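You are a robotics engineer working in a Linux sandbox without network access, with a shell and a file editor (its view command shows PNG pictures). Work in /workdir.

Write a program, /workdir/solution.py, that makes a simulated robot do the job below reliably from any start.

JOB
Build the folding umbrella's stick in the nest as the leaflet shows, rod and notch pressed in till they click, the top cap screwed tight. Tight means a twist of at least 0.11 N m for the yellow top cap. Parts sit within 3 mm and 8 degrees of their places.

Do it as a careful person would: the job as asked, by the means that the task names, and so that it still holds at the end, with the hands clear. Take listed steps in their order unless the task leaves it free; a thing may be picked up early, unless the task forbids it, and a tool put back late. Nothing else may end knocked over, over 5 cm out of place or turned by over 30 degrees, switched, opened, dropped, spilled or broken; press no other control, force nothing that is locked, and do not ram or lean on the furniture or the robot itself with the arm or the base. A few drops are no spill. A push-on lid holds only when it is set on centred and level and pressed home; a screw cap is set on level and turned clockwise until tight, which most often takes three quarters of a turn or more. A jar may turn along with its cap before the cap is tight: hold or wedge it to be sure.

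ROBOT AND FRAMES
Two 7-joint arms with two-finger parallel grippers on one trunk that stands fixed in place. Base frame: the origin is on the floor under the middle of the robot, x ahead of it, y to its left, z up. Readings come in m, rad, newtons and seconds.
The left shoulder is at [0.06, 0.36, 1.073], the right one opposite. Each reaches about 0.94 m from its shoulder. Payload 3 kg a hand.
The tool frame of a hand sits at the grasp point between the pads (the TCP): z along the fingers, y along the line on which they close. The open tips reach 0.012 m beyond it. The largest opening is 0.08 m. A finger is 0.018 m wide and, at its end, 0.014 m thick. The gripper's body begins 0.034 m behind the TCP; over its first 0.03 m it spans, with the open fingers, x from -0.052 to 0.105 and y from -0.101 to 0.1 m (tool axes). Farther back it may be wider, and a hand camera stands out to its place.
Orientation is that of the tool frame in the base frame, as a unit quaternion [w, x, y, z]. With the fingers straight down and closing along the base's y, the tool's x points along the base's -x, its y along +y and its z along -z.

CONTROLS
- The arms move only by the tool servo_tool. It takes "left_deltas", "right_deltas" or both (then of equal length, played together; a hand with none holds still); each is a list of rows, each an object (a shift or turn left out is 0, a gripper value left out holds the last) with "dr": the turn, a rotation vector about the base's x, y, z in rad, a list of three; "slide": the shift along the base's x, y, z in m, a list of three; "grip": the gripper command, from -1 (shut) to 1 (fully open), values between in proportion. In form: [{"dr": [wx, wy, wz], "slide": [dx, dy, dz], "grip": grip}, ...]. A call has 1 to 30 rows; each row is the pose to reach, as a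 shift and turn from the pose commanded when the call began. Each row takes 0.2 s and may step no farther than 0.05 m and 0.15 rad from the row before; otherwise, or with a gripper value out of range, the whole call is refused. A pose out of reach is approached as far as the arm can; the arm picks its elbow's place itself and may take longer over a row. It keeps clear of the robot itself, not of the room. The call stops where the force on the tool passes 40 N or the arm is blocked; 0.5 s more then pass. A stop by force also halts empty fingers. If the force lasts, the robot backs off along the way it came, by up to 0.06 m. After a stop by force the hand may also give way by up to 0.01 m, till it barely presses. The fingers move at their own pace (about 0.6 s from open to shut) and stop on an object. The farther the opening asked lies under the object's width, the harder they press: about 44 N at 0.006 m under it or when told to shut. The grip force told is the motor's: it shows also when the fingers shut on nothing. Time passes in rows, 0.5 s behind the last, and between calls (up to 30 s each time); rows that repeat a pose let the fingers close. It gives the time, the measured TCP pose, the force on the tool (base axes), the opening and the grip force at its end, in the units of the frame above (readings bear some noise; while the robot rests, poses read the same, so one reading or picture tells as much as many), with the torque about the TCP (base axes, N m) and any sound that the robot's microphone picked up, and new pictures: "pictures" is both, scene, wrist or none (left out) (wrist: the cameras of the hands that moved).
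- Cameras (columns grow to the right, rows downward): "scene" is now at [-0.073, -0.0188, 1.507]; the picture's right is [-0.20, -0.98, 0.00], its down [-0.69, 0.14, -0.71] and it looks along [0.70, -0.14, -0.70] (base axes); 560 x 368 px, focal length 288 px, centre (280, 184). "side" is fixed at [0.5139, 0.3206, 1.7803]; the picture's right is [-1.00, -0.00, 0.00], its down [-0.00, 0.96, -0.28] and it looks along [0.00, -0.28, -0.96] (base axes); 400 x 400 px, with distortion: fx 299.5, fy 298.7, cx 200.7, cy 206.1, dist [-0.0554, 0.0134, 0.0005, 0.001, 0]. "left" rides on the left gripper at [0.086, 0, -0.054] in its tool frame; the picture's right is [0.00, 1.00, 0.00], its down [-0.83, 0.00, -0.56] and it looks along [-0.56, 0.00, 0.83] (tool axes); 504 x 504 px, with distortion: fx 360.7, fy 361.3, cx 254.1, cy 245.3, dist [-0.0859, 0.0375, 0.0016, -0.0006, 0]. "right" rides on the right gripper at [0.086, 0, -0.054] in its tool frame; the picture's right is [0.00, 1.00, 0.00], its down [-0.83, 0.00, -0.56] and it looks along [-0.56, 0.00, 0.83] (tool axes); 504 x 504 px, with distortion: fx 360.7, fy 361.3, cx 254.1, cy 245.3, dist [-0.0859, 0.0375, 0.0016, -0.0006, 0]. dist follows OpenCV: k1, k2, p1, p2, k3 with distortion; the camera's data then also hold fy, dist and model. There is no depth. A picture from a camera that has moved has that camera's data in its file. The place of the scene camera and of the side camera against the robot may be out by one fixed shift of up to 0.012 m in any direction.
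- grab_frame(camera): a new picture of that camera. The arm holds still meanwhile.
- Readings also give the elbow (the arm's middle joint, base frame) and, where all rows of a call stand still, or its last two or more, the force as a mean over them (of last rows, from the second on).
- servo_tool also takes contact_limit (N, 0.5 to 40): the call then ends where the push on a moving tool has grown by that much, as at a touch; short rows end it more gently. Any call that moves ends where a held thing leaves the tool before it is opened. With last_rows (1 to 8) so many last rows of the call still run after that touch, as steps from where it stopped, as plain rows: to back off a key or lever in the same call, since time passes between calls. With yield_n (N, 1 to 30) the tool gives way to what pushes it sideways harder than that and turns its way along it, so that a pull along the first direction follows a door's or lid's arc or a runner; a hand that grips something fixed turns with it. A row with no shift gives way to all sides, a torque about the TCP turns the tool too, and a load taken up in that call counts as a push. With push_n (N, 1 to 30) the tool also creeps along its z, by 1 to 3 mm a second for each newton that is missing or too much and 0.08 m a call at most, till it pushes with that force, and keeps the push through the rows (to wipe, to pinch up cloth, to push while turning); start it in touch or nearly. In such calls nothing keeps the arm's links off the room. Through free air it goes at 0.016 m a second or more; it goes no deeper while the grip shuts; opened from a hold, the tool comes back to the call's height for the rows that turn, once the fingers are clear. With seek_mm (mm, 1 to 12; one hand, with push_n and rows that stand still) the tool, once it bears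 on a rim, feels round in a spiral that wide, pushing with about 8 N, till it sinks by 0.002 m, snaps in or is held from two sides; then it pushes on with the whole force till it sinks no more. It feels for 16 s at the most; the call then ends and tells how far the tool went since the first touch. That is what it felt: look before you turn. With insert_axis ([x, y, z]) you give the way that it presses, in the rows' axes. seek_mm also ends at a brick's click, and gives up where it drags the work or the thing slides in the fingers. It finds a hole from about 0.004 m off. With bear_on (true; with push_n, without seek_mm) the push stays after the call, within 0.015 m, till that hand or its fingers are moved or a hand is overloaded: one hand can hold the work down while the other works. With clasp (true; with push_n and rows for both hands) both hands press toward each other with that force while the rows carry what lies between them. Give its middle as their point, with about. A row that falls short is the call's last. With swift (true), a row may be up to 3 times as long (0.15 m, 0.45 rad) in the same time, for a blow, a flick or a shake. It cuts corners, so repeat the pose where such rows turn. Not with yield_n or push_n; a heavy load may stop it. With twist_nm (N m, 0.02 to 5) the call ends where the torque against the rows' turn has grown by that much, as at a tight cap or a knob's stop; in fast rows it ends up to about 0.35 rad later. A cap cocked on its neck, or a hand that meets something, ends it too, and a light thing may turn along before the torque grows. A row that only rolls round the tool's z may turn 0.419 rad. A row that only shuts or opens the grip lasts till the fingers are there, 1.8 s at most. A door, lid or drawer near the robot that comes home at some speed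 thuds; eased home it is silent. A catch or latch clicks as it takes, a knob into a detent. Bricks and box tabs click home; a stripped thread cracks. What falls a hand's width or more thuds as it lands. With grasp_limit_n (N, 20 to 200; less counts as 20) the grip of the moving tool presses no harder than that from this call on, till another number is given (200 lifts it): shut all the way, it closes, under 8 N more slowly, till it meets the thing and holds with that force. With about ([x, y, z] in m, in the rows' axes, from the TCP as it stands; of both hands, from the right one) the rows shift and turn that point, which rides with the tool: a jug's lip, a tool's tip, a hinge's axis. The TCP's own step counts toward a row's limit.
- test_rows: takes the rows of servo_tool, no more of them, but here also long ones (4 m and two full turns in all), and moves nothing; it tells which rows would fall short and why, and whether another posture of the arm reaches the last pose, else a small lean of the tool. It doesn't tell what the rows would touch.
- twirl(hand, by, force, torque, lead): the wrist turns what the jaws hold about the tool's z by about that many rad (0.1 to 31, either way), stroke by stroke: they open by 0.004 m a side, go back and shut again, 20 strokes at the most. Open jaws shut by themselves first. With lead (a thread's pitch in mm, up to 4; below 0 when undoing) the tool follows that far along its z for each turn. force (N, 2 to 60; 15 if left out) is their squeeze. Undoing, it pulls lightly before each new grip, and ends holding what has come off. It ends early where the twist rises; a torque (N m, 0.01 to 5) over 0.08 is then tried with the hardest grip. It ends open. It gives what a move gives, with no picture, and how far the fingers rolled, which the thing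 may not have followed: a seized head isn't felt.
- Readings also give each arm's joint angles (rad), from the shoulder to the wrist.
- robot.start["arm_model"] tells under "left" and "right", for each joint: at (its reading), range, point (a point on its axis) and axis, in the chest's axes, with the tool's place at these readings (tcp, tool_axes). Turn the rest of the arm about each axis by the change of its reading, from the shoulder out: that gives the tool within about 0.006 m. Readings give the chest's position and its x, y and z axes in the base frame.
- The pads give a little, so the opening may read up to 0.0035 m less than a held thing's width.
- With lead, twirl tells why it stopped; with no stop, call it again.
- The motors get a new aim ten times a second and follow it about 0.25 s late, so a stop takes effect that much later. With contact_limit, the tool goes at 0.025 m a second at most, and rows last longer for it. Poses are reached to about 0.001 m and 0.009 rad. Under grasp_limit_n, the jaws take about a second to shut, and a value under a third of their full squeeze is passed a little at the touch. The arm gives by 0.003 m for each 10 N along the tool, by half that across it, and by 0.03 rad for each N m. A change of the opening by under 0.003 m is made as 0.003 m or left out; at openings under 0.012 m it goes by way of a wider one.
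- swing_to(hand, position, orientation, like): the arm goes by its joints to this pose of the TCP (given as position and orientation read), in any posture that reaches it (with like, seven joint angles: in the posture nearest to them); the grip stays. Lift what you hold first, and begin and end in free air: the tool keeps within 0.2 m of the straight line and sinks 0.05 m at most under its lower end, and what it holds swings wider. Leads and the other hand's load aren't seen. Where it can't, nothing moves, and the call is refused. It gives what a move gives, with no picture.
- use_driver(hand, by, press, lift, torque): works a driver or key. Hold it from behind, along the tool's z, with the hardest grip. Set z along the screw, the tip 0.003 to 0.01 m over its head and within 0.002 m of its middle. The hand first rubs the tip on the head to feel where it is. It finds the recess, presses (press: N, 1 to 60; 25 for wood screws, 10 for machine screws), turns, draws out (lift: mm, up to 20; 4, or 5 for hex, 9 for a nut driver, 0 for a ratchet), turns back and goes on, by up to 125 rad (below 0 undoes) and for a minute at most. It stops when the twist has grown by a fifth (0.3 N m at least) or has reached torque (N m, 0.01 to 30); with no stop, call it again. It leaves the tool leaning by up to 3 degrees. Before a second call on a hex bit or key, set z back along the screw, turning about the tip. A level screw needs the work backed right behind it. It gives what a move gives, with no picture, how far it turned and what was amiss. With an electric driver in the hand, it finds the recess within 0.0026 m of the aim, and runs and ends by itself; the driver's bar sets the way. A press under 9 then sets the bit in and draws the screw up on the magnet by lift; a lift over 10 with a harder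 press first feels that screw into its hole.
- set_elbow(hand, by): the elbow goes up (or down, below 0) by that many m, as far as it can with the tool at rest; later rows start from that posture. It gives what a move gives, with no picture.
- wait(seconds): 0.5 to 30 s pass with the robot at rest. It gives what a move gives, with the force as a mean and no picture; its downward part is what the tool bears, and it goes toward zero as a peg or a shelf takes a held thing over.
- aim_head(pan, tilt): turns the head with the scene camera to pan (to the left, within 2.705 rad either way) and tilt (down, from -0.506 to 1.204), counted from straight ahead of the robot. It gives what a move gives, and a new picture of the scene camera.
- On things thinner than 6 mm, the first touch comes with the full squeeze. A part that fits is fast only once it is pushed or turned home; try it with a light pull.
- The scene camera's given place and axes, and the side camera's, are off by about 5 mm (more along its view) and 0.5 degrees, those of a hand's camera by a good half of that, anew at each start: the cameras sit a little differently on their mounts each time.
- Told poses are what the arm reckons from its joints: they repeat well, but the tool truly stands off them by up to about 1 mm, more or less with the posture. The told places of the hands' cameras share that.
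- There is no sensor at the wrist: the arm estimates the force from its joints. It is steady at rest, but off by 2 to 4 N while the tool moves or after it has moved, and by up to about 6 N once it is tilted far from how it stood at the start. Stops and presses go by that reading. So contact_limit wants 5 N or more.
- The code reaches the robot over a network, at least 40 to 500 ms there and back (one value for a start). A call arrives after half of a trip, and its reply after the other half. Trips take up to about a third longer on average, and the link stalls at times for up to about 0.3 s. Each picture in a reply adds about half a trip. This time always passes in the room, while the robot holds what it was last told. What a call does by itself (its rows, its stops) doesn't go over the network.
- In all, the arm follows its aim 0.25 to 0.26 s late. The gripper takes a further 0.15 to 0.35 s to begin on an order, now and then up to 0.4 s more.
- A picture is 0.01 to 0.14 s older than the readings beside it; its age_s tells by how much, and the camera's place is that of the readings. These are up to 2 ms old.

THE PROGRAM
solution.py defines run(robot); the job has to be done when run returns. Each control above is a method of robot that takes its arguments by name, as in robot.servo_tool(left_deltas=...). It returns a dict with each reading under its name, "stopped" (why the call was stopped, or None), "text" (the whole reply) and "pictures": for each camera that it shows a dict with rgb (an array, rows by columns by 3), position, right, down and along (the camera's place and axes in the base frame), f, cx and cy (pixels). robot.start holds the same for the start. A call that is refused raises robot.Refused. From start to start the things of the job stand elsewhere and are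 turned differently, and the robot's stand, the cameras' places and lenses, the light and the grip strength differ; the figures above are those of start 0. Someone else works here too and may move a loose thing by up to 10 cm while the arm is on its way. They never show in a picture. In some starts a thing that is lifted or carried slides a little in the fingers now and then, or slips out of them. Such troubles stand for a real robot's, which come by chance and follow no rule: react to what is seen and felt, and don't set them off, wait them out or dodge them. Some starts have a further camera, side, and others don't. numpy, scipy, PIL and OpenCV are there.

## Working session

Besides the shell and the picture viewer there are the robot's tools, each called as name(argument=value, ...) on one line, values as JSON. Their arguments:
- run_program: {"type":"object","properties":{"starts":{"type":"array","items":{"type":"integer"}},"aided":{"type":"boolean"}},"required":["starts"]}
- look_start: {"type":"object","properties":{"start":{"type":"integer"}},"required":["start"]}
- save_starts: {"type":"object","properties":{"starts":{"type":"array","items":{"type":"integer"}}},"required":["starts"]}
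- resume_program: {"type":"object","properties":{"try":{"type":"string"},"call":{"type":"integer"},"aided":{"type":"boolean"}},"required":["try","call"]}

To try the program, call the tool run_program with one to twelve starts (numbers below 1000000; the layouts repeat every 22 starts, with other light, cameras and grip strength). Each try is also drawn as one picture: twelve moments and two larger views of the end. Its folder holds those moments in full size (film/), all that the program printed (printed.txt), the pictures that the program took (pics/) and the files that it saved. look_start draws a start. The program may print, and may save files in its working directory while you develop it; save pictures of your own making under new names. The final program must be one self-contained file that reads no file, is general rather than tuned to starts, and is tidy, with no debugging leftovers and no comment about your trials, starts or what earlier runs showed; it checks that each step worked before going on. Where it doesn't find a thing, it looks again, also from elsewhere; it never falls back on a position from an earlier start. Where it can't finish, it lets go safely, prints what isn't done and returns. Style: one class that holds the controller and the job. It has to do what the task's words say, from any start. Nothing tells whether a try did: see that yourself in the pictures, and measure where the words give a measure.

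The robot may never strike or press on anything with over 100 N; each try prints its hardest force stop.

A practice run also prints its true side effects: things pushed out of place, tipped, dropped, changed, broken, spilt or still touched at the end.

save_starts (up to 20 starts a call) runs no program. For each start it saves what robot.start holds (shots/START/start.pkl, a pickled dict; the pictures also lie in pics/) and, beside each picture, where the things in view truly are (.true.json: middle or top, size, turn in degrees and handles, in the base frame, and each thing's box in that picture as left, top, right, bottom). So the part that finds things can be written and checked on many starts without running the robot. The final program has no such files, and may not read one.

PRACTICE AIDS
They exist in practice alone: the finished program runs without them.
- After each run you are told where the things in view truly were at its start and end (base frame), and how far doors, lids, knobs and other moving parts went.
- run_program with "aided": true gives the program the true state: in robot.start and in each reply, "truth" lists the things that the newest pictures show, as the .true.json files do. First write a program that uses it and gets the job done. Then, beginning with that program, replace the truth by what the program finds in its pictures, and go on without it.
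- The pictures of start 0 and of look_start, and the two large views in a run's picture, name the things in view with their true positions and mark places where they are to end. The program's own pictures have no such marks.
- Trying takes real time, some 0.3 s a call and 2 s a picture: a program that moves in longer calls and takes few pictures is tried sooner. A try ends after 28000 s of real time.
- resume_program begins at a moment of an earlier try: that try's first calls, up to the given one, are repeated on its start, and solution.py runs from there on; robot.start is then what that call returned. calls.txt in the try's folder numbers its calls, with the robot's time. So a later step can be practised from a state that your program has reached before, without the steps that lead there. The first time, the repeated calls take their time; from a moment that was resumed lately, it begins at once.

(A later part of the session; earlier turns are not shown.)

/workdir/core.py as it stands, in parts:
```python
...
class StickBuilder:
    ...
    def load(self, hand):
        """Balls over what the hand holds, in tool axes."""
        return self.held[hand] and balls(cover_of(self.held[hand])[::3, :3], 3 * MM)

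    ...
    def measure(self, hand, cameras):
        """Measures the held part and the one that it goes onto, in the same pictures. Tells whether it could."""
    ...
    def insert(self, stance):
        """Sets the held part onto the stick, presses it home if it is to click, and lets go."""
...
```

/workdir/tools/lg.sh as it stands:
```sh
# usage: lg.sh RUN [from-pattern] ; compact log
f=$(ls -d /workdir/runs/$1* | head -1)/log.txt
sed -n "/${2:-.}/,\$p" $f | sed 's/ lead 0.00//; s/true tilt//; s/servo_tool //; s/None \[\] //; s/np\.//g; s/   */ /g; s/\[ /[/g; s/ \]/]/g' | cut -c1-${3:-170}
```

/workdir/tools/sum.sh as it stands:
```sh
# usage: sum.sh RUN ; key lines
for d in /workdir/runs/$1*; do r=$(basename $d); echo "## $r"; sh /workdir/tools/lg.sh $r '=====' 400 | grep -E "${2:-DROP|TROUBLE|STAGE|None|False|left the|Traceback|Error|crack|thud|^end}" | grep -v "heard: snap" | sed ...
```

run_program(starts=[14,9,2,4], aided=true)

```text
start 14: the program ran to its end; ended at 949 s after 350 calls; force stops 0; side effects: none; picture: runs/026_start14/film.png
truly, at the start (base frame, m): yellow handle middle [0.582, -0.189, 0.743], turned 35.0 degrees; silver tube middle [0.754, -0.185, 0.784], turned -89.0 degrees; black tube middle [0.755, -0.245, 0.787], turned -89.0 degrees; blue runner middle [0.801, -0.166, 0.738], turned 110.0 degrees; white rosette middle [0.677, -0.246, 0.744], turned -89.0 degrees; thin inner rod middle [0.754, -0.125, 0.792], turned -89.0 degrees; grey notch middle [0.728, -0.078, 0.736], turned 175.0 degrees; yellow top cap middle [0.659, -0.351, 0.734], turned -28.0 degrees; stick parts board middle [0.715, -0.216, 0.737], turned -89.0 degrees; handle nest middle [0.72, 0.03, 0.736], turned -90.0 degrees
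truly, at the end (base frame, m): yellow handle middle [0.72, 0.029, 0.761], turned 45.0 degrees; silver tube middle [0.72, 0.029, 0.836], turned -86.0 degrees; black tube middle [0.72, 0.029, 0.846], turned -86.0 degrees; blue runner middle [0.72, 0.029, 0.816], turned 113.0 degrees; white rosette middle [0.719, 0.03, 0.911], turned -135.0 degrees; thin inner rod middle [0.72, 0.029, 0.822], turned -75.0 degrees; grey notch middle [0.719, 0.029, 0.906], turned 97.0 degrees; yellow top cap middle [0.719, 0.029, 0.921], turned 97.0 degrees; stick leaflet middle [0.689, 0.328, 0.853], turned -85.0 degrees
truly, parts that move: stretcher turns from 0 (shut) to 165 (open) degrees: 0 at the start, 0 to 0 on the way, 0 at the end; stretcher turns from 0 (shut) to 165 (open) degrees: 0 at the start, 0 to 0 on the way, 0 at the end; stretcher turns from 0 (shut) to 165 (open) degrees: 0 at the start, 0 to 0 on the way, 0 at the end; stretcher turns from 0 (shut) to 165 (open) degrees: 0 at the start, 0 to 0 on the way, 0 at the end; handle of the blue end nippers turns from 0 (shut) to 15 (open) degrees: 15 at the start, 15 to 15 on the way, 15 at the end; spare end of the long tie wire turns from -130 (shut) to 130 (open) degrees: 0 at the start, 0 to 0 on the way, 0 at the end; stretcher turns from 0 (shut) to 165 (open) degrees: 0 at the start, 0 to 0 on the way, 0 at the end; spare end of the long tie wire turns from -130 (shut) to 130 (open) degrees: 0 at the start, 0 to 0 on the way, 0 at the end
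The stick is built and its cap is tight.

start 9: the program ran to its end; ended at 896 s after 374 calls; force stops 0; side effects: none; picture: runs/026_start9/film.png
truly, at the start (base frame, m): yellow handle middle [0.703, 0.103, 0.744], turned 164.0 degrees; silver tube middle [0.7, -0.021, 0.784], turned -89.0 degrees; black tube middle [0.701, -0.081, 0.787], turned -89.0 degrees; blue runner middle [0.733, -0.138, 0.75], turned -63.0 degrees; white rosette middle [0.623, -0.082, 0.744], turned -89.0 degrees; thin inner rod middle [0.7, 0.039, 0.792], turned -89.0 degrees; grey notch middle [0.616, -0.222, 0.735], turned -32.0 degrees; yellow top cap middle [0.536, -0.211, 0.728], turned -41.0 degrees; handle nest middle [0.67, 0.18, 0.736], turned -90.0 degrees; stick leaflet middle [0.621, 0.469, 0.853], turned -90.0 degrees; stick parts board middle [0.661, -0.052, 0.737], turned -89.0 degrees; stretcher middle [0.778, 0.339, 0.721], turned to 0.0 degrees (shut 0.0, open 165.0); stretcher middle [0.796, 0.335, 0.721], turned to 0.0 degrees (shut 0.0, open 165.0); handle of the blue end nippers middle [0.804, -0.093, 0.725], turned to 15.0 degrees (shut 0.0, open 15.0); blue end nippers middle [0.822, -0.1, 0.725], turned -118.0 degrees; stretcher middle [0.812, 0.331, 0.721], turned to 0.0 degrees (shut 0.0, open 165.0)
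truly, at the end (base frame, m): yellow handle middle [0.67, 0.18, 0.761], turned 105.0 degrees; silver tube middle [0.67, 0.18, 0.836], turned 35.0 degrees; black tube middle [0.67, 0.18, 0.846], turned -1.0 degrees; blue runner middle [0.671, 0.18, 0.816], turned 57.0 degrees; white rosette middle [0.67, 0.181, 0.911], turned -177.0 degrees; thin inner rod middle [0.67, 0.18, 0.822], turned 4.0 degrees; grey notch middle [0.67, 0.18, 0.906], turned 26.0 degrees; yellow top cap middle [0.67, 0.18, 0.921], turned -41.0 degrees; stick leaflet middle [0.621, 0.469, 0.853], turned -90.0 degrees
truly, parts that move: stretcher turns from 0 (shut) to 165 (open) degrees: 0 at the start, 0 to 0 on the way, 0 at the end; stretcher turns from 0 (shut) to 165 (open) degrees: 0 at the start, 0 to 0 on the way, 0 at the end; handle of the blue end nippers turns from 0 (shut) to 15 (open) degrees: 15 at the start, 15 to 15 on the way, 15 at the end; stretcher turns from 0 (shut) to 165 (open) degrees: 0 at the start, 0 to 0 on the way, 0 at the end; stretcher turns from 0 (shut) to 165 (open) degrees: 0 at the start, 0 to 0 on the way, 0 at the end; stretcher turns from 0 (shut) to 165 (open) degrees: 0 at the start, 0 to 0 on the way, 0 at the end; stretcher turns from 0 (shut) to 165 (open) degrees: 0 at the start, 0 to 0 on the way, 0 at the end; desk fan vanes turns from 0 (shut) to 180 (open) degrees: 0 at the start, 0 to 0 on the way, 0 at the end
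The stick is built and its cap is tight.

start 2: the program ran to its end; ended at 957 s after 386 calls; force stops 0; side effects: none; picture: runs/026_start2/film.png
truly, at the start (base frame, m): yellow handle middle [0.759, -0.063, 0.736], turned -88.0 degrees; silver tube middle [0.68, -0.12, 0.784], turned -90.0 degrees; black tube middle [0.68, -0.18, 0.787], turned -90.0 degrees; blue runner middle [0.573, -0.008, 0.738], turned 60.0 degrees; white rosette middle [0.602, -0.18, 0.744], turned -90.0 degrees; thin inner rod middle [0.68, -0.06, 0.792], turned -90.0 degrees; grey notch middle [0.748, -0.189, 0.735], turned 30.0 degrees; yellow top cap middle [0.54, -0.137, 0.728], turned -70.0 degrees; stick leaflet middle [0.635, 0.371, 0.853], turned -90.0 degrees; handle nest middle [0.67, 0.08, 0.736], turned -90.0 degrees; stretcher middle [0.778, 0.239, 0.721], turned to 0.0 degrees (shut 0.0, open 165.0); stretcher middle [0.796, 0.235, 0.721], turned to 0.0 degrees (shut 0.0, open 165.0); stretcher middle [0.812, 0.231, 0.721], turned to 0.0 degrees (shut 0.0, open 165.0); stick parts board middle [0.64, -0.15, 0.737], turned -90.0 degrees; stretcher middle [0.83, 0.239, 0.721], turned to 0.0 degrees (shut 0.0, open 165.0)
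truly, at the end (base frame, m): yellow handle middle [0.67, 0.081, 0.761], turned -32.0 degrees; silver tube middle [0.67, 0.081, 0.836], turned -74.0 degrees; black tube middle [0.671, 0.081, 0.846], turned -74.0 degrees; blue runner middle [0.67, 0.081, 0.815], turned 142.0 degrees; white rosette middle [0.671, 0.08, 0.911], turned -104.0 degrees; grey notch middle [0.671, 0.081, 0.906], turned 113.0 degrees; yellow top cap middle [0.671, 0.081, 0.921], turned -3.0 degrees; stick leaflet middle [0.635, 0.371, 0.853], turned -90.0 degrees
truly, parts that move: stretcher turns from 0 (shut) to 165 (open) degrees: 0 at the start, 0 to 0 on the way, 0 at the end; stretcher turns from 0 (shut) to 165 (open) degrees: 0 at the start, 0 to 0 on the way, 0 at the end; stretcher turns from 0 (shut) to 165 (open) degrees: 0 at the start, 0 to 0 on the way, 0 at the end; stretcher turns from 0 (shut) to 165 (open) degrees: 0 at the start, 0 to 0 on the way, 0 at the end; stretcher turns from 0 (shut) to 165 (open) degrees: 0 at the start, 0 to 0 on the way, 0 at the end; handle of the blue end nippers turns from 0 (shut) to 15 (open) degrees: 15 at the start, 15 to 15 on the way, 15 at the end; desk fan vanes turns from 0 (shut) to 180 (open) degrees: 0 at the start, 0 to 0 on the way, 0 at the end; spare end of the long tie wire turns from -130 (shut) to 130 (open) degrees: 0 at the start, 0 to 0 on the way, 0 at the end
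The stick is built and its cap is tight.

start 4: the program ran to its end; ended at 962 s after 396 calls; force stops 0; side effects: none; picture: runs/026_start4/film.png
truly, at the start (base frame, m): yellow handle middle [0.794, -0.01, 0.743], turned -28.0 degrees; silver tube middle [0.723, -0.011, 0.784], turned -89.0 degrees; black tube middle [0.724, -0.071, 0.787], turned -89.0 degrees; blue runner middle [0.663, -0.185, 0.733], turned 91.0 degrees; white rosette middle [0.646, -0.072, 0.744], turned -89.0 degrees; thin inner rod middle [0.722, 0.049, 0.792], turned -89.0 degrees; grey notch middle [0.641, 0.118, 0.732], turned 109.0 degrees; yellow top cap middle [0.567, -0.045, 0.728], turned -26.0 degrees; handle nest middle [0.72, 0.18, 0.736], turned -90.0 degrees; stick parts board middle [0.683, -0.041, 0.737], turned -89.0 degrees; stick leaflet middle [0.681, 0.5, 0.853], turned -88.0 degrees; handle of the blue end nippers middle [0.854, -0.093, 0.725], turned to 15.0 degrees (shut 0.0, open 15.0); blue end nippers middle [0.872, -0.1, 0.725], turned -118.0 degrees; stretcher middle [0.828, 0.339, 0.721], turned to 0.0 degrees (shut 0.0, open 165.0); stretcher middle [0.846, 0.335, 0.721], turned to 0.0 degrees (shut 0.0, open 165.0); stretcher middle [0.862, 0.331, 0.721], turned to 0.0 degrees (shut 0.0, open 165.0)
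truly, at the end (base frame, m): yellow handle middle [0.72, 0.18, 0.761], turned 35.0 degrees; silver tube middle [0.72, 0.18, 0.836], turned -98.0 degrees; black tube middle [0.72, 0.18, 0.846], turned -134.0 degrees; blue runner middle [0.72, 0.18, 0.815], turned -134.0 degrees; white rosette middle [0.719, 0.181, 0.911], turned -30.0 degrees; grey notch middle [0.72, 0.18, 0.906], turned -121.0 degrees; yellow top cap middle [0.72, 0.18, 0.921], turned -11.0 degrees; stick leaflet middle [0.681, 0.5, 0.853], turned -88.0 degrees
truly, parts that move: handle of the blue end nippers turns from 0 (shut) to 15 (open) degrees: 15 at the start, 15 to 15 on the way, 15 at the end; stretcher turns from 0 (shut) to 165 (open) degrees: 0 at the start, 0 to 0 on the way, 0 at the end; stretcher turns from 0 (shut) to 165 (open) degrees: 0 at the start, 0 to 0 on the way, 0 at the end; stretcher turns from 0 (shut) to 165 (open) degrees: 0 at the start, 0 to 0 on the way, 0 at the end; stretcher turns from 0 (shut) to 165 (open) degrees: 0 at the start, 0 to 0 on the way, 0 at the end; stretcher turns from 0 (shut) to 165 (open) degrees: 0 at the start, 0 to 0 on the way, 0 at the end; spare end of the long tie wire turns from -130 (shut) to 130 (open) degrees: 0 at the start, 0 to 0 on the way, 0 at the end; spare end of the long tie wire turns from -130 (shut) to 130 (open) degrees: 0 at the start, 0 to 0 on the way, 0 at the end
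The stick is built and its cap is tight.
```

```bash
cd /workdir && sh tools/lg.sh 026_start14 'torque asked' 420 | grep -v "^.\{0,12\}\. twirl" | cut -c1-420 | head -40; sh tools/sum.sh 026 'DROP|TROUBLE|STAGE|None|False|left the|Traceback|Error|crack|thud|^end' 150 | grep -v "twirl\|LADDER\| | "
```

```text
318 822 ['fingers rolled: 0.035', 'strokes: 2', 'stopped: the twist at the wrist rose to the torque asked for'] q7 1.79 T 0.09 0.03 [('cap', 0.921, 123.0), ('not', 0.906, 107.0)]
320 837 ['fingers rolled: 0.227', 'strokes: 2', 'stopped: the twist at the wrist rose to the torque asked for'] q7 1.68 T 0.17 0.1 [('cap', 0.921, 106.0), ('not', 0.906, 96.0)]
321 839 LADDER 0.16
322 848 ['fingers rolled: 0.995', 'strokes: 1'] q7 1.03 T 0.11 0.13 [('cap', 0.921, 100.0), ('not', 0.906, 96.0)]
322 848 ght_opening: 0.0192 | right_grasp_force: 31.7 | right_joint angles: [0.005, 0.923, 0.422, 1.6, 1.843, 1.007, -2.649] | right_elbow: [0.357, -0.3252, 1.204] | chest position: [-0.0, -0.0, 1.073] | chest axes: [[1.0, 0.0, 0.0], [0.0, 1.0, 0.0], [0.0, 0.0, 1.0]] | head pan, tilt: [-0.255, 0.782] | fingers rolled: 0.995 | strokes: 1
323 851 LADDER 0.2
324 860 ['fingers rolled: 0.995', 'strokes: 1'] q7 1.03 T 0.05 0.31 [('cap', 0.921, 99.0), ('not', 0.906, 96.0)]
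324 860 ght_opening: 0.0192 | right_grasp_force: 31.8 | right_joint angles: [0.005, 0.923, 0.422, 1.6, 1.843, 1.007, -2.649] | right_elbow: [0.357, -0.3252, 1.204] | chest position: [-0.0, -0.0, 1.073] | chest axes: [[1.0, 0.0, 0.0], [0.0, 1.0, 0.0], [0.0, 0.0, 1.0]] | head pan, tilt: [-0.255, 0.782] | fingers rolled: 0.995 | strokes: 1
325 863 LADDER 0.25
326 872 ['fingers rolled: 0.995', 'strokes: 1'] q7 1.03 T 0.14 0.41 [('cap', 0.921, 98.0), ('not', 0.906, 95.0)]
326 872 ght_opening: 0.0192 | right_grasp_force: 32.2 | right_joint angles: [0.005, 0.923, 0.422, 1.6, 1.843, 1.007, -2.649] | right_elbow: [0.357, -0.3252, 1.204] | chest position: [-0.0, -0.0, 1.073] | chest axes: [[1.0, 0.0, 0.0], [0.0, 1.0, 0.0], [0.0, 0.0, 1.0]] | head pan, tilt: [-0.255, 0.782] | fingers rolled: 0.995 | strokes: 1
327 875 LADDER 0.3
328 884 ['fingers rolled: 0.995', 'strokes: 1'] q7 1.03 T 0.22 0.29 [('cap', 0.921, 97.0), ('not', 0.906, 95.0)]
328 884 ght_opening: 0.0192 | right_grasp_force: 32.2 | right_joint angles: [0.005, 0.923, 0.422, 1.6, 1.843, 1.007, -2.649] | right_elbow: [0.357, -0.3252, 1.204] | chest position: [-0.0, -0.0, 1.073] | chest axes: [[1.0, 0.0, 0.0], [0.0, 1.0, 0.0], [0.0, 0.0, 1.0]] | head pan, tilt: [-0.255, 0.782] | fingers rolled: 0.995 | strokes: 1
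329 887 LADDER 0.4
330 896 ['fingers rolled: 0.995', 'strokes: 1'] q7 1.03 T 0.19 0.16 [('cap', 0.921, 96.0), ('not', 0.906, 95.0)]
330 896 ght_opening: 0.0192 | right_grasp_force: 32.1 | right_joint angles: [0.005, 0.923, 0.422, 1.6, 1.843, 1.007, -2.649] | right_elbow: [0.357, -0.3252, 1.204] | chest position: [-0.0, -0.0, 1.073] | chest axes: [[1.0, 0.0, 0.0], [0.0, 1.0, 0.0], [0.0, 0.0, 1.0]] | head pan, tilt: [-0.255, 0.782] | fingers rolled: 0.995 | strokes: 1
331 899 LADDER 0.5
332 906 ['fingers rolled: 0.995', 'strokes: 1'] q7 1.02 T 0.12 0.03 [('cap', 0.921, 95.0), ('not', 0.906, 95.0)]
332 906 ght_opening: 0.0192 | right_grasp_force: 31.6 | right_joint angles: [0.005, 0.923, 0.422, 1.6, 1.843, 1.007, -2.649] | right_elbow: [0.357, -0.3252, 1.204] | chest position: [-0.0, -0.0, 1.073] | chest axes: [[1.0, 0.0, 0.0], [0.0, 1.0, 0.0], [0.0, 0.0, 1.0]] | head pan, tilt: [-0.255, 0.782] | fingers rolled: 0.995 | strokes: 1
333 909 LADDER 0.7
334 916 ['fingers rolled: 0.995', 'strokes: 1'] q7 1.03 T 0.08 0.02 [('cap', 0.921, 95.0), ('not', 0.906, 95.0)]
334 916 ght_opening: 0.0192 | right_grasp_force: 31.8 | right_joint angles: [0.005, 0.923, 0.422, 1.6, 1.843, 1.007, -2.649] | right_elbow: [0.357, -0.3252, 1.204] | chest position: [-0.0, -0.0, 1.073] | chest axes: [[1.0, 0.0, 0.0], [0.0, 1.0, 0.0], [0.0, 0.0, 1.0]] | head pan, tilt: [-0.255, 0.782] | fingers rolled: 0.995 | strokes: 1
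344 935 watch ['left', 'right'] [645.2 45.6 920.9]
344 935 confirm
345 936 fit 7 [720.2 30.22 737.73] tilt 0.3 s 0.53 moved [-0.32 0.43 0.01] off [-0.86 -0.87 -0.32 -0.22]
345 936 fit cap [719.38 29.52 911.49] tilt 0.2 s 0.53 err [0.4 0.49 -1.11] 0 moved [-1.5 1.16 -1.23] off [-0.66 -0.47 -0.72 0.26]
end ['handle', 'rod', 'silver tube', 'black tube', 'runner', 'notch', 'rosette', 'cap'] real 917s
## 026_start14
end ['handle', 'rod', 'silver tube', 'black tube', 'runner', 'notch', 'rosette', 'cap'] real 917s
## 026_start2
 30 66 plan right STAGE cost 2.50 (0.24,0.40) lean 90 foot [-39. 0. 3.5] to [540.76 96. 763.89] tilt 15 16s
end ['handle', 'rod', 'silver tube', 'black tube', 'runner', 'notch', 'rosette', 'cap'] real 879s
## 026_start4
 27 57 plan right STAGE cost 5.70 (5.24,0.20) lean 5 foot [-2.61 0. 33.39] to [587.69 168. 754.88] tilt 0 160s
205 419 plan left STAGE cost 7.15 (0.16,0.19) lean 135 foot [-9.9 0. -6.4] to [586.26 148.99 739.37] tilt 90 3s
end ['handle', 'rod', 'silver tube', 'black tube', 'runner', 'notch', 'rosette', 'cap'] real 1012s
## 026_start9
end ['handle', 'rod', 'silver tube', 'black tube', 'runner', 'notch', 'rosette', 'cap'] real 879s
```

```bash
cd /workdir && for s in 14 9 2 4; do echo "# $s"; sh tools/lg.sh 026_start$s 'turn_tight' 200 | grep "fingers rolled" | grep -v " | " | sed "s/'stopped: the twist at the wrist rose to the torque asked for'/STOP/; s/fingers //" | sed -n '13,19p'; done; sed -n '312,322p' runs/026_start14/calls.txt | cut -c1-200; grep -h "grasp_force" -o -m1 runs/026_start14/log.txt | head -1
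```

```text
# 14
294 693 ['rolled: 1.047', 'strokes: 1'] q7 0.98 T 0.05 0.19 [('cap', 0.923, 70.0), ('not', 0.906, 108.0)]
296 703 ['rolled: 1.047', 'strokes: 1'] q7 0.96 T 0.04 0.16 [('cap', 0.923, 10.0), ('not', 0.906, 108.0)]
298 713 ['rolled: 1.047', 'strokes: 1'] q7 0.98 T 0.18 0.16 [('cap', 0.923, -51.0), ('not', 0.906, 108.0)]
300 724 ['rolled: 1.047', 'strokes: 1'] q7 0.97 T 0.11 0.16 [('cap', 0.923, -111.0), ('not', 0.906, 108.0)]
302 734 ['rolled: 1.047', 'strokes: 1'] q7 0.98 T -0.1 0.28 [('cap', 0.922, -171.0), ('not', 0.906, 108.0)]
304 745 ['rolled: 1.047', 'strokes: 1'] q7 0.98 T 0.17 0.27 [('cap', 0.922, 129.0), ('not', 0.906, 108.0)]
306 755 ['rolled: 1.047', 'strokes: 1'] q7 0.98 T 0.06 0.16 [('cap', 0.922, 69.0), ('not', 0.906, 107.0)]
# 9
311 647 ['rolled: 0.785', 'strokes: 1'] q7 1.27 T -0.04 0.07 [('cap', 0.924, 98.0), ('not', 0.906, 25.0)]
313 656 ['rolled: 0.785', 'strokes: 1'] q7 1.28 T -0.02 0.18 [('cap', 0.924, 53.0), ('not', 0.906, 25.0)]
315 665 ['rolled: 0.785', 'strokes: 1'] q7 1.28 T -0.01 0.1 [('cap', 0.923, 8.0), ('not', 0.906, 25.0)]
317 674 ['rolled: 0.785', 'strokes: 1'] q7 1.28 T -0.02 0.26 [('cap', 0.923, -37.0), ('not', 0.906, 25.0)]
319 683 ['rolled: 0.785', 'strokes: 1'] q7 1.28 T 0.11 0.1 [('cap', 0.923, -82.0), ('not', 0.906, 25.0)]
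321 692 ['rolled: 0.785', 'strokes: 1'] q7 1.28 T 0.22 0.19 [('cap', 0.923, -127.0), ('not', 0.906, 25.0)]
323 701 ['rolled: 0.785', 'strokes: 1'] q7 1.28 T -0.07 0.12 [('cap', 0.923, -173.0), ('not', 0.906, 25.0)]
# 2
353 811 ['rolled: 1.309', 'strokes: 2'] q7 0.88 T -0.04 0.35 [('cap', 0.923, 108.0), ('not', 0.906, 113.0)]
355 823 ['rolled: 1.309', 'strokes: 2'] q7 0.88 T 0.08 0.59 [('cap', 0.922, 32.0), ('not', 0.906, 113.0)]
357 834 ['rolled: 1.309', 'strokes: 2'] q7 0.88 T 0.27 0.17 [('cap', 0.922, -43.0), ('not', 0.906, 113.0)]
359 846 ['rolled: 1.309', 'strokes: 2'] q7 0.89 T 0.03 0.21 [('cap', 0.922, -118.0), ('not', 0.906, 113.0)]
361 858 ['rolled: 1.309', 'strokes: 2'] q7 0.89 T 0.06 0.45 [('cap', 0.922, 167.0), ('not', 0.906, 113.0)]
363 869 ['rolled: 1.309', 'strokes: 2'] q7 0.88 T 0.04 0.39 [('cap', 0.922, 93.0), ('not', 0.906, 113.0)]
365 882 ['rolled: 1.309', 'strokes: 2'] q7 0.89 T -0.11 0.3 [('cap', 0.921, 18.0), ('not', 0.906, 113.0)]
# 4
353 790 ['rolled: 1.047', 'strokes: 1'] q7 0.76 T 0.03 0.01 [('cap', 0.923, -63.0), ('not', 0.906, -120.0)]
355 800 ['rolled: 1.047', 'strokes: 1'] q7 0.77 T 0.15 0.08 [('cap', 0.923, -123.0), ('not', 0.906, -120.0)]
357 810 ['rolled: 1.047', 'strokes: 1'] q7 0.77 T 0.1 0.07 [('cap', 0.923, 177.0), ('not', 0.906, -120.0)]
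359 820 ['rolled: 1.047', 'strokes: 1'] q7 0.77 T 0.13 0.12 [('cap', 0.923, 117.0), ('not', 0.906, -120.0)]
361 831 ['rolled: 1.047', 'strokes: 1'] q7 0.77 T 0.0 0.14 [('cap', 0.922, 57.0), ('not', 0.906, -120.0)]
363 841 ['rolled: 1.047', 'strokes: 1'] q7 0.77 T -0.01 0.06 [('cap', 0.922, -3.0), ('not', 0.906, -121.0)]
365 851 ['rolled: 1.047', 'strokes: 1'] q7 0.77 T -0.08 0.14 [('cap', 0.922, -63.0), ('not', 0.906, -121.0)]
312 785.4 s twirl
313 788.6 s servo_tool
314 795.5 s twirl
315 798.7 s servo_tool
316 805.6 s twirl
317 808.9 s servo_tool
318 821.7 s twirl
319 823.2 s servo_tool
320 837.2 s twirl
321 839.0 s servo_tool
322 847.8 s twirl
grasp_force
```

```bash
cd /workdir && for s in 14 9 2 4; do echo "# $s"; sh tools/lg.sh 026_start$s 'turn_tight' 200 | grep "fingers rolled" | grep -v " | " | sed "s/'stopped: the twist at the wrist rose to the torque asked for'/STOP/; s/fingers //" | grep -B4 -A0 STOP; done
cat > /tmp/r.py <<'E'
import numpy as np
def run(robot):
    def tr(r):
        T = {t['name']: t for t in r['truth']}
        return [(T[n]['yaw']) for n in ('yellow top cap', 'grey notch') if n in T]
    r = robot.servo_tool(left_deltas=[{'grip': -1}] * 6, pictures='wrist')
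    print('shut', r['left_opening'], r['left_grasp_force'], r['left_ft_torque'], tr(r), r['left_joint angles'][6])
    for k in range(70):
        r = robot.servo_tool(left_deltas=[{'dr': [0, 0, -0.018]}, {'dr': [0, 0, -0.035]}, {'dr': [0, 0, -0.035]}])
        print(k, r['left_joint angles'][6], 'T', r['left_ft_torque'][2], r['right_ft_torque'][2], tr(r), r['stopped'], [l for l in r['text'].split('\n') if 'heard' in l])
        if k > 20 and r['left_ft_torque'][2] > 1.5 or r['left_joint angles'][6] < -0.3: break
E
cp /tmp/r.py solution.py; sh tools/lg.sh 026_start14 'turn_tight' 120 | head -8
```

```text
# 14
310 775 ['rolled: 1.047', 'strokes: 1'] q7 0.98 T 0.06 0.24 [('cap', 0.922, -51.0), ('not', 0.906, 107.0)]
312 785 ['rolled: 1.047', 'strokes: 1'] q7 0.98 T -0.01 0.16 [('cap', 0.922, -111.0), ('not', 0.906, 107.0)]
314 796 ['rolled: 1.047', 'strokes: 1'] q7 0.98 T 0.1 0.17 [('cap', 0.922, -171.0), ('not', 0.906, 107.0)]
316 806 ['rolled: 1.047', 'strokes: 1'] q7 0.99 T 0.19 0.13 [('cap', 0.921, 130.0), ('not', 0.906, 107.0)]
318 822 ['rolled: 0.035', 'strokes: 2', STOP] q7 1.79 T 0.09 0.03 [('cap', 0.921, 123.0), ('not', 0.906, 107.0)]
320 837 ['rolled: 0.227', 'strokes: 2', STOP] q7 1.68 T 0.17 0.1 [('cap', 0.921, 106.0), ('not', 0.906, 96.0)]
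# 9
343 793 ['rolled: 0.785', 'strokes: 1'] q7 1.3 T -0.02 0.17 [('cap', 0.922, 97.0), ('not', 0.906, 26.0)]
345 802 ['rolled: 0.785', 'strokes: 1'] q7 1.3 T 0.0 0.18 [('cap', 0.922, 52.0), ('not', 0.906, 26.0)]
347 811 ['rolled: 0.785', 'strokes: 1'] q7 1.3 T 0.08 0.01 [('cap', 0.921, 7.0), ('not', 0.906, 26.0)]
349 827 ['rolled: 0.785', 'strokes: 1'] q7 2.03 T 0.11 0.02 [('cap', 0.921, -37.0), ('not', 0.906, 26.0)]
351 840 ['rolled: 0.035', 'strokes: 2', STOP] q7 1.83 T 0.0 0.05 [('cap', 0.921, -38.0), ('not', 0.906, 29.0)]
353 855 ['rolled: 0.035', 'strokes: 2', STOP] q7 1.88 T 0.03 0.19 [('cap', 0.921, -35.0), ('not', 0.906, 31.0)]
# 2
359 846 ['rolled: 1.309', 'strokes: 2'] q7 0.89 T 0.03 0.21 [('cap', 0.922, -118.0), ('not', 0.906, 113.0)]
361 858 ['rolled: 1.309', 'strokes: 2'] q7 0.89 T 0.06 0.45 [('cap', 0.922, 167.0), ('not', 0.906, 113.0)]
363 869 ['rolled: 1.309', 'strokes: 2'] q7 0.88 T 0.04 0.39 [('cap', 0.922, 93.0), ('not', 0.906, 113.0)]
365 882 ['rolled: 1.309', 'strokes: 2'] q7 0.89 T -0.11 0.3 [('cap', 0.921, 18.0), ('not', 0.906, 113.0)]
367 899 ['rolled: 0.209', 'strokes: 2', STOP] q7 1.74 T 0.04 0.26 [('cap', 0.921, -5.0), ('not', 0.906, 113.0)]
369 914 ['rolled: 0.035', 'strokes: 2', STOP] q7 1.96 T 0.05 0.39 [('cap', 0.921, -3.0), ('not', 0.906, 113.0)]
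# 4
369 871 ['rolled: 1.047', 'strokes: 1'] q7 0.77 T 0.2 -0.04 [('cap', 0.922, 177.0), ('not', 0.906, -121.0)]
371 881 ['rolled: 1.047', 'strokes: 1'] q7 0.78 T 0.16 0.23 [('cap', 0.922, 116.0), ('not', 0.906, -121.0)]
373 892 ['rolled: 1.047', 'strokes: 1'] q7 0.77 T 0.0 0.11 [('cap', 0.921, 56.0), ('not', 0.906, -121.0)]
375 902 ['rolled: 1.047', 'strokes: 1'] q7 0.78 T 0.1 0.09 [('cap', 0.921, -3.0), ('not', 0.906, -121.0)]
377 918 ['rolled: 0.035', 'strokes: 2', STOP] q7 1.59 T -0.03 0.12 [('cap', 0.921, -10.0), ('not', 0.906, -121.0)]
379 932 ['rolled: 0.035', 'strokes: 2', STOP] q7 1.72 T 0.07 0.05 [('cap', 0.921, -10.0), ('not', 0.906, -121.0)]
261 550 turn_tight
261 550 reach_for cap
267 560 fit cap [720.16 28.69 916.56] tilt 0.0 s 0.50 err [0.16 -0.31 -0.04] 0 moved [-0.21 -0.9 -0.16] off [0. 0.]
269 564 . left [720.3 28.5 928.6] F [-1.5 -0.3 2.3] open 40.0
270 571 . twirl left [719.8 29. 928.5] F [-1.8 -0.7 0.2] open 38.4
270 571 ['fingers rolled: 1.047', 'strokes: 1'] q7 0.88 T 0.06 0.11 [('cap', 0.925, 69.0), ('not', 0.906, 109.0)]
272 581 . twirl left [720.5 29.2 929.9] F [-0.2 -0.2 1.1] open 38.1
272 581 ['fingers rolled: 1.047', 'strokes: 1'] q7 0.92 T 0.09 -0.02 [('cap', 0.925, 9.0), ('not', 0.906, 108.0)]
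```

```bash
cd /workdir && cat > solution.py <<'E'
import numpy as np
def run(robot):
    def tr(r):
        T = {t['name']: t for t in r['truth']}
        return [(T[n]['yaw']) for n in ('yellow top cap', 'grey notch') if n in T]
    r = robot.twirl(hand='left', by=0.6, force=15, torque=0.16, lead=1.0)
    r = robot.servo_tool(left_deltas=[{'dr': [0, 0, 0.1 * k]} for k in range(1, 7)])
    r = robot.servo_tool(left_deltas=[{'grip': -1}] * 6, pictures='wrist')
    print('shut', r['left_opening'], r['left_grasp_force'], r['left_ft_torque'], tr(r), r['left_joint angles'][6])
    for k in range(30):
        r = robot.servo_tool(left_deltas=[{'dr': [0, 0, -0.018]}, {'dr': [0, 0, -0.035]}, {'dr': [0, 0, -0.035]}])
        print(k, r['left_joint angles'][6], 'T', r['left_ft_torque'][2], r['right_ft_torque'][2], tr(r), r['stopped'], [l for l in r['text'].split('\n') if 'heard' in l])
E
```

```text
(no output)
```

resume_program(try="026_start14", call=315, aided=true)

```text
start 14: the program ran to its end; ended at 853 s after 33 calls; force stops 0; side effects: stick notch is still touched; stick cap is still touched; picture: runs/027_start14/film.png
truly, at the start (base frame, m): yellow handle middle [0.582, -0.189, 0.743], turned 35.0 degrees; silver tube middle [0.754, -0.185, 0.784], turned -89.0 degrees; black tube middle [0.755, -0.245, 0.787], turned -89.0 degrees; blue runner middle [0.801, -0.166, 0.738], turned 110.0 degrees; white rosette middle [0.677, -0.246, 0.744], turned -89.0 degrees; thin inner rod middle [0.754, -0.125, 0.792], turned -89.0 degrees; grey notch middle [0.728, -0.078, 0.736], turned 175.0 degrees; yellow top cap middle [0.659, -0.351, 0.734], turned -28.0 degrees; stick parts board middle [0.715, -0.216, 0.737], turned -89.0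 degrees; handle nest middle [0.72, 0.03, 0.736], turned -90.0 degrees
truly, at the end (base frame, m): yellow handle middle [0.72, 0.029, 0.761], turned 45.0 degrees; silver tube middle [0.72, 0.028, 0.836], turned -87.0 degrees; black tube middle [0.72, 0.028, 0.846], turned -88.0 degrees; blue runner middle [0.721, 0.028, 0.816], turned 111.0 degrees; white rosette middle [0.72, 0.029, 0.911], turned -137.0 degrees; thin inner rod middle [0.72, 0.028, 0.822], turned -75.0 degrees; grey notch middle [0.72, 0.028, 0.906], turned 95.0 degrees; yellow top cap middle [0.72, 0.028, 0.922], turned 95.0 degrees; handle nest middle [0.72, 0.03, 0.736], turned -90.0 degrees; single notch middle [0.905, 0.02, 0.726], turned -90.0 degrees; single notch middle [0.905, -0.025, 0.726], turned -75.0 degrees; stretcher middle [0.828, 0.189, 0.721], turned to 0.0 degrees (shut 0.0, open 165.0); stretcher middle [0.846, 0.185, 0.721], turned to 0.0 degrees (shut 0.0, open 165.0); single notch middle [0.905, -0.07, 0.726], turned -60.0 degrees; stretcher middle [0.862, 0.181, 0.721], turned to 0.0 degrees (shut 0.0, open 165.0); single runner middle [0.95, 0.02, 0.742], turned -90.0 degrees
truly, parts that move: stretcher turns from 0 (shut) to 165 (open) degrees: 0 at the start, 0 to 0 on the way, 0 at the end; stretcher turns from 0 (shut) to 165 (open) degrees: 0 at the start, 0 to 0 on the way, 0 at the end; stretcher turns from 0 (shut) to 165 (open) degrees: 0 at the start, 0 to 0 on the way, 0 at the end; stretcher turns from 0 (shut) to 165 (open) degrees: 0 at the start, 0 to 0 on the way, 0 at the end; handle of the blue end nippers turns from 0 (shut) to 15 (open) degrees: 15 at the start, 15 to 15 on the way, 15 at the end; stretcher turns from 0 (shut) to 165 (open) degrees: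 0 at the start, 0 to 0 on the way, 0 at the end
shut 0.0242 31.6 [0.21, 0.05, 0.13] [155.0, 107.0] 1.962
0 1.932 T 0.14 0.13 [153.0, 107.0] None []
1 1.897 T 0.11 0.12 [151.0, 107.0] None []
2 1.868 T 0.18 0.13 [149.0, 107.0] None []
3 1.833 T 0.25 0.11 [147.0, 107.0] None []
4 1.803 T 0.17 0.1 [145.0, 107.0] None []
5 1.768 T 0.17 0.08 [143.0, 107.0] None []
6 1.737 T 0.17 0.09 [141.0, 107.0] None []
7 1.707 T 0.08 0.07 [139.0, 107.0] None []
8 1.674 T 0.28 0.08 [137.0, 107.0] None []
9 1.635 T 0.22 0.06 [135.0, 107.0] None []
10 1.607 T 0.24 0.06 [133.0, 107.0] None []
11 1.578 T 0.37 0.03 [131.0, 107.0] None []
12 1.541 T 0.12 0.05 [129.0, 107.0] None []
13 1.506 T 0.17 0.04 [127.0, 107.0] None []
14 1.477 T 0.21 0.01 [125.0, 107.0] None []
15 1.447 T 0.21 0.02 [123.0, 107.0] None []
16 1.415 T 0.19 0.02 [121.0, 107.0] None []
17 1.382 T 0.31 0.01 [119.0, 107.0] None []
18 1.347 T 0.26 0.02 [117.0, 106.0] None []
19 1.314 T 0.18 0.01 [115.0, 104.0] None []
20 1.281 T 0.14 0.06 [113.0, 102.0] None []
21 1.244 T 0.24 0.07 [111.0, 100.0] None []
22 1.216 T 0.17 0.09 [109.0, 99.0] None []
23 1.178 T 0.03 0.02 [107.0, 97.0] None []
24 1.154 T 0.27 -0.07 [105.0, 96.0] None []
25 1.117 T 0.24 -0.07 [103.0, 96.0] None []
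26 1.089 T 0.36 -0.07 [101.0, 96.0] None []
27 1.052 T 0.38 -0.09 [99.0, 95.0] None []
28 1.025 T 0.14 -0.02 [97.0, 95.0] None []
29 0.984 T 0.26 -0.16 [95.0, 95.0] None []
```

```bash
cd /workdir && cat > solution.py <<'E'
import numpy as np
def run(robot):
    def tr(r):
        T = {t['name']: t for t in r['truth']}
        return [(T[n]['yaw']) for n in ('yellow top cap', 'grey notch') if n in T]
    r = robot.twirl(hand='left', by=0.6, force=15, torque=0.16, lead=1.0)
    r = robot.servo_tool(left_deltas=[{'dr': [0, 0, 0.1 * k]} for k in range(1, 7)])
    for stroke in range(3):
        r = robot.servo_tool(left_deltas=[{'grip': -1}] * 6, pictures='wrist')
        print('shut', r['left_opening'], r['left_grasp_force'], r['left_ft_torque'], tr(r), r['left_joint angles'][6])
        for k in range(10):
            r = robot.servo_tool(left_deltas=[{'dr': [0, 0, -0.05]}, {'dr': [0, 0, -0.1]}, {'dr': [0, 0, -0.1]}])
            print(k, r['left_joint angles'][6], 'T', r['left_ft_torque'][2], r['right_ft_torque'][2], tr(r), r['left_opening'], r['right_opening'], r['stopped'], [l for l in r['text'].split('\n') if 'heard' in l])
        r = robot.servo_tool(left_deltas=[{'grip': 0}] * 4)
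        print('open', r['right_ft_torque'][2], tr(r))
        r = robot.servo_tool(left_deltas=[{'dr': [0, 0, 0.1 * k]} for k in range(1, 11)])
E
grep -o "grasp_force': [0-9.]*" -h runs/02*/log.txt | head -3; python3 - <<'E'
import pickle,glob
for f in sorted(glob.glob('/workdir/runs/02[3-6]*/shot_*measure.pkl')):
    pass
import collections
out={}
for d in sorted(glob.glob('/workdir/runs/02[0-6]*')):
    fs=sorted(glob.glob(d+'/shot_*measure.pkl'))
    if fs:
        import sys; sys.path.insert(0,'/workdir')
        s=pickle.load(open(fs[0],'rb'))['state']
        print(d.split('/')[-1], s['left_grasp_force'], s['right_grasp_force'])
E
```

```text
020_start0 0.1 43.9
020_start10 40.0 0.1
020_start11 26.5 0.1
020_start8 23.6 0.0
022_start13 34.8 0.0
022_start16 24.6 0.1
023_start13 35.1 0.0
023_start16 0.0 25.0
024_start13 34.3 0.0
024_start16 0.1 24.9
025_start1 42.0 0.1
025_start15 0.1 23.9
025_start3 0.0 23.1
025_start6 0.1 28.2
026_start14 0.0 31.9
026_start2 41.6 0.1
026_start4 40.9 0.1
026_start9 37.9 0.1
```

resume_program(try="026_start14", call=315, aided=true)

```text
start 14: the program ran to its end; ended at 872 s after 41 calls; force stops 0; side effects: stick notch is still touched; picture: runs/028_start14/film.png
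truly, at the start (base frame, m): yellow handle middle [0.582, -0.189, 0.743], turned 35.0 degrees; silver tube middle [0.754, -0.185, 0.784], turned -89.0 degrees; black tube middle [0.755, -0.245, 0.787], turned -89.0 degrees; blue runner middle [0.801, -0.166, 0.738], turned 110.0 degrees; white rosette middle [0.677, -0.246, 0.744], turned -89.0 degrees; thin inner rod middle [0.754, -0.125, 0.792], turned -89.0 degrees; grey notch middle [0.728, -0.078, 0.736], turned 175.0 degrees; yellow top cap middle [0.659, -0.351, 0.734], turned -28.0 degrees; stick parts board middle [0.715, -0.216, 0.737], turned -89.0 degrees; handle nest middle [0.72, 0.03, 0.736], turned -90.0 degrees
truly, at the end (base frame, m): yellow handle middle [0.72, 0.029, 0.761], turned 45.0 degrees; black tube middle [0.72, 0.028, 0.846], turned -89.0 degrees; blue runner middle [0.721, 0.028, 0.816], turned 110.0 degrees; white rosette middle [0.72, 0.028, 0.911], turned -138.0 degrees; grey notch middle [0.72, 0.028, 0.906], turned 94.0 degrees; yellow top cap middle [0.72, 0.027, 0.921], turned 75.0 degrees; handle nest middle [0.72, 0.03, 0.736], turned -90.0 degrees; single notch middle [0.905, 0.02, 0.726], turned -90.0 degrees; single notch middle [0.905, -0.025, 0.726], turned -75.0 degrees; stretcher middle [0.828, 0.189, 0.721], turned to 0.0 degrees (shut 0.0, open 165.0); stretcher middle [0.846, 0.185, 0.721], turned to 0.0 degrees (shut 0.0, open 165.0); single notch middle [0.905, -0.07, 0.726], turned -60.0 degrees; stretcher middle [0.862, 0.181, 0.721], turned to 0.0 degrees (shut 0.0, open 165.0); single runner middle [0.95, 0.02, 0.742], turned -90.0 degrees; single runner middle [0.95, -0.025, 0.742], turned -70.0 degrees; stretcher middle [0.88, 0.189, 0.721], turned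 to 0.0 degrees (shut 0.0, open 165.0)
truly, parts that move: spare end of the long tie wire turns from -130 (shut) to 130 (open) degrees: 0 at the start, 0 to 0 on the way, 0 at the end; spare end of the long tie wire turns from -130 (shut) to 130 (open) degrees: 0 at the start, 0 to 0 on the way, 0 at the end; spare end of the long tie wire turns from -130 (shut) to 130 (open) degrees: 0 at the start, 0 to 0 on the way, 0 at the end; stretcher turns from 0 (shut) to 165 (open) degrees: 0 at the start, 0 to 0 on the way, 0 at the end; stretcher turns from 0 (shut) to 165 (open) degrees: 0 at the start, 0 to 0 on the way, 0 at the end; stretcher turns from 0 (shut) to 165 (open) degrees: 0 at the start, 0 to 0 on the way, 0 at the end; stretcher turns from 0 (shut) to 165 (open) degrees: 0 at the start, 0 to 0 on the way, 0 at the end
shut 0.0242 31.9 [0.24, 0.05, 0.18] [155.0, 107.0] 1.96
0 1.874 T 0.17 0.13 [150.0, 107.0] 0.0242 0.0198 None []
1 1.78 T 0.11 0.11 [144.0, 107.0] 0.0242 0.0198 None []
2 1.686 T 0.23 0.11 [138.0, 107.0] 0.0242 0.0198 None []
3 1.592 T 0.2 0.09 [132.0, 107.0] 0.0242 0.0198 None []
4 1.503 T 0.19 0.06 [127.0, 107.0] 0.0242 0.0198 None []
5 1.405 T 0.22 0.03 [121.0, 107.0] 0.0242 0.0198 None []
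6 1.314 T 0.32 0.01 [115.0, 106.0] 0.0242 0.0198 None []
7 1.22 T 0.14 0.08 [109.0, 101.0] 0.0242 0.0195 None []
8 1.129 T 0.36 0.07 [104.0, 96.0] 0.0242 0.0192 None []
9 1.04 T 0.22 0.02 [98.0, 95.0] 0.0242 0.0192 None []
open 0.25 [98.0, 96.0]
shut 0.0242 31.9 [0.01, -0.12, 0.17] [98.0, 96.0] 1.962
0 1.873 T 0.3 0.02 [93.0, 94.0] 0.0242 0.0192 None []
1 1.784 T 0.33 0.0 [89.0, 94.0] 0.0242 0.0192 None []
2 1.689 T 0.39 0.03 [86.0, 94.0] 0.0239 0.0192 None []
3 1.597 T 0.32 -0.03 [86.0, 94.0] 0.0239 0.0192 None []
4 1.506 T 0.4 -0.04 [83.0, 94.0] 0.0239 0.0192 None []
5 1.417 T 0.36 -0.02 [79.0, 94.0] 0.0239 0.0192 None []
6 1.321 T 0.41 -0.13 [78.0, 94.0] 0.0242 0.0192 None []
7 1.227 T 0.35 -0.01 [78.0, 94.0] 0.0242 0.0192 None []
8 1.136 T 0.26 0.01 [78.0, 94.0] 0.0242 0.0192 None []
9 1.04 T 0.24 -0.08 [77.0, 94.0] 0.0242 0.0192 None []
open 0.12 [78.0, 94.0]
shut 0.0239 31.7 [0.13, 0.05, 0.11] [78.0, 94.0] 1.963
0 1.876 T 0.38 0.01 [77.0, 94.0] 0.0242 0.0192 None []
1 1.785 T 0.35 -0.07 [77.0, 94.0] 0.0242 0.0192 None []
2 1.691 T 0.23 -0.03 [77.0, 94.0] 0.0242 0.0192 None []
3 1.597 T 0.21 -0.01 [76.0, 94.0] 0.0242 0.0192 None []
4 1.503 T 0.24 0.02 [76.0, 94.0] 0.0239 0.0192 None []
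5 1.414 T 0.23 0.01 [76.0, 94.0] 0.0239 0.0192 None []
6 1.319 T 0.35 -0.24 [75.0, 93.0] 0.0239 0.0192 None []
7 1.227 T 0.35 -0.2 [75.0, 93.0] 0.0242 0.0192 None []
8 1.133 T 0.31 -0.04 [75.0, 93.0] 0.0239 0.0192 None []
9 1.037 T 0.23 -0.1 [75.0, 94.0] 0.0242 0.0192 None []
open 0.23 [75.0, 94.0]
```

```bash
cd /workdir && cat > solution.py <<'E'
import numpy as np
def run(robot):
    def tr(r):
        T = {t['name']: t for t in r['truth']}
        return [(T[n]['yaw']) for n in ('yellow top cap', 'grey notch') if n in T]
    r = robot.servo_tool(left_deltas=[{'grip': 0}] * 2, pictures='wrist')
    q0 = r['left_joint angles'][6]
    def back(r):
        d = q0 - r['left_joint angles'][6]
        return robot.servo_tool(left_deltas=[{'dr': [0, 0, d * min(k, 10) / 10]} for k in range(1, 12)])
    def roll(by, **k):
        r = robot.servo_tool(left_deltas=[{'grip': -1}] * 2, grasp_limit_n=25)
        f = r['left_grasp_force']
        n = int(np.ceil(abs(by) / 0.1))
        r = robot.servo_tool(left_deltas=[{'dr': [0, 0, -by * min(i, n) / n]} for i in range(1, n + 2)], **k)
        print(by, k, f, r['left_grasp_force'], r['left_joint angles'][6], 'T', r['left_ft_torque'][2], r['right_ft_torque'][2], tr(r), r['stopped'], [l for l in r['text'].split('\n') if 'heard' in l])
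        r = robot.servo_tool(left_deltas=[{'grip': 0}] * 2)
        back(r)
    for _ in range(4): roll(-1.0)
    for _ in range(8): roll(0.8, twist_nm=0.12)
    roll(0.8)
    for _ in range(4): roll(0.55, twist_nm=0.12)
    roll(0.8)
    for _ in range(3): roll(0.55, twist_nm=0.16)
    for _ in range(2): roll(0.55, twist_nm=0.2)
    for _ in range(2): roll(0.55, twist_nm=0.25)
    for _ in range(2): roll(0.55, twist_nm=0.3)
E
```

```text
(no output)
```

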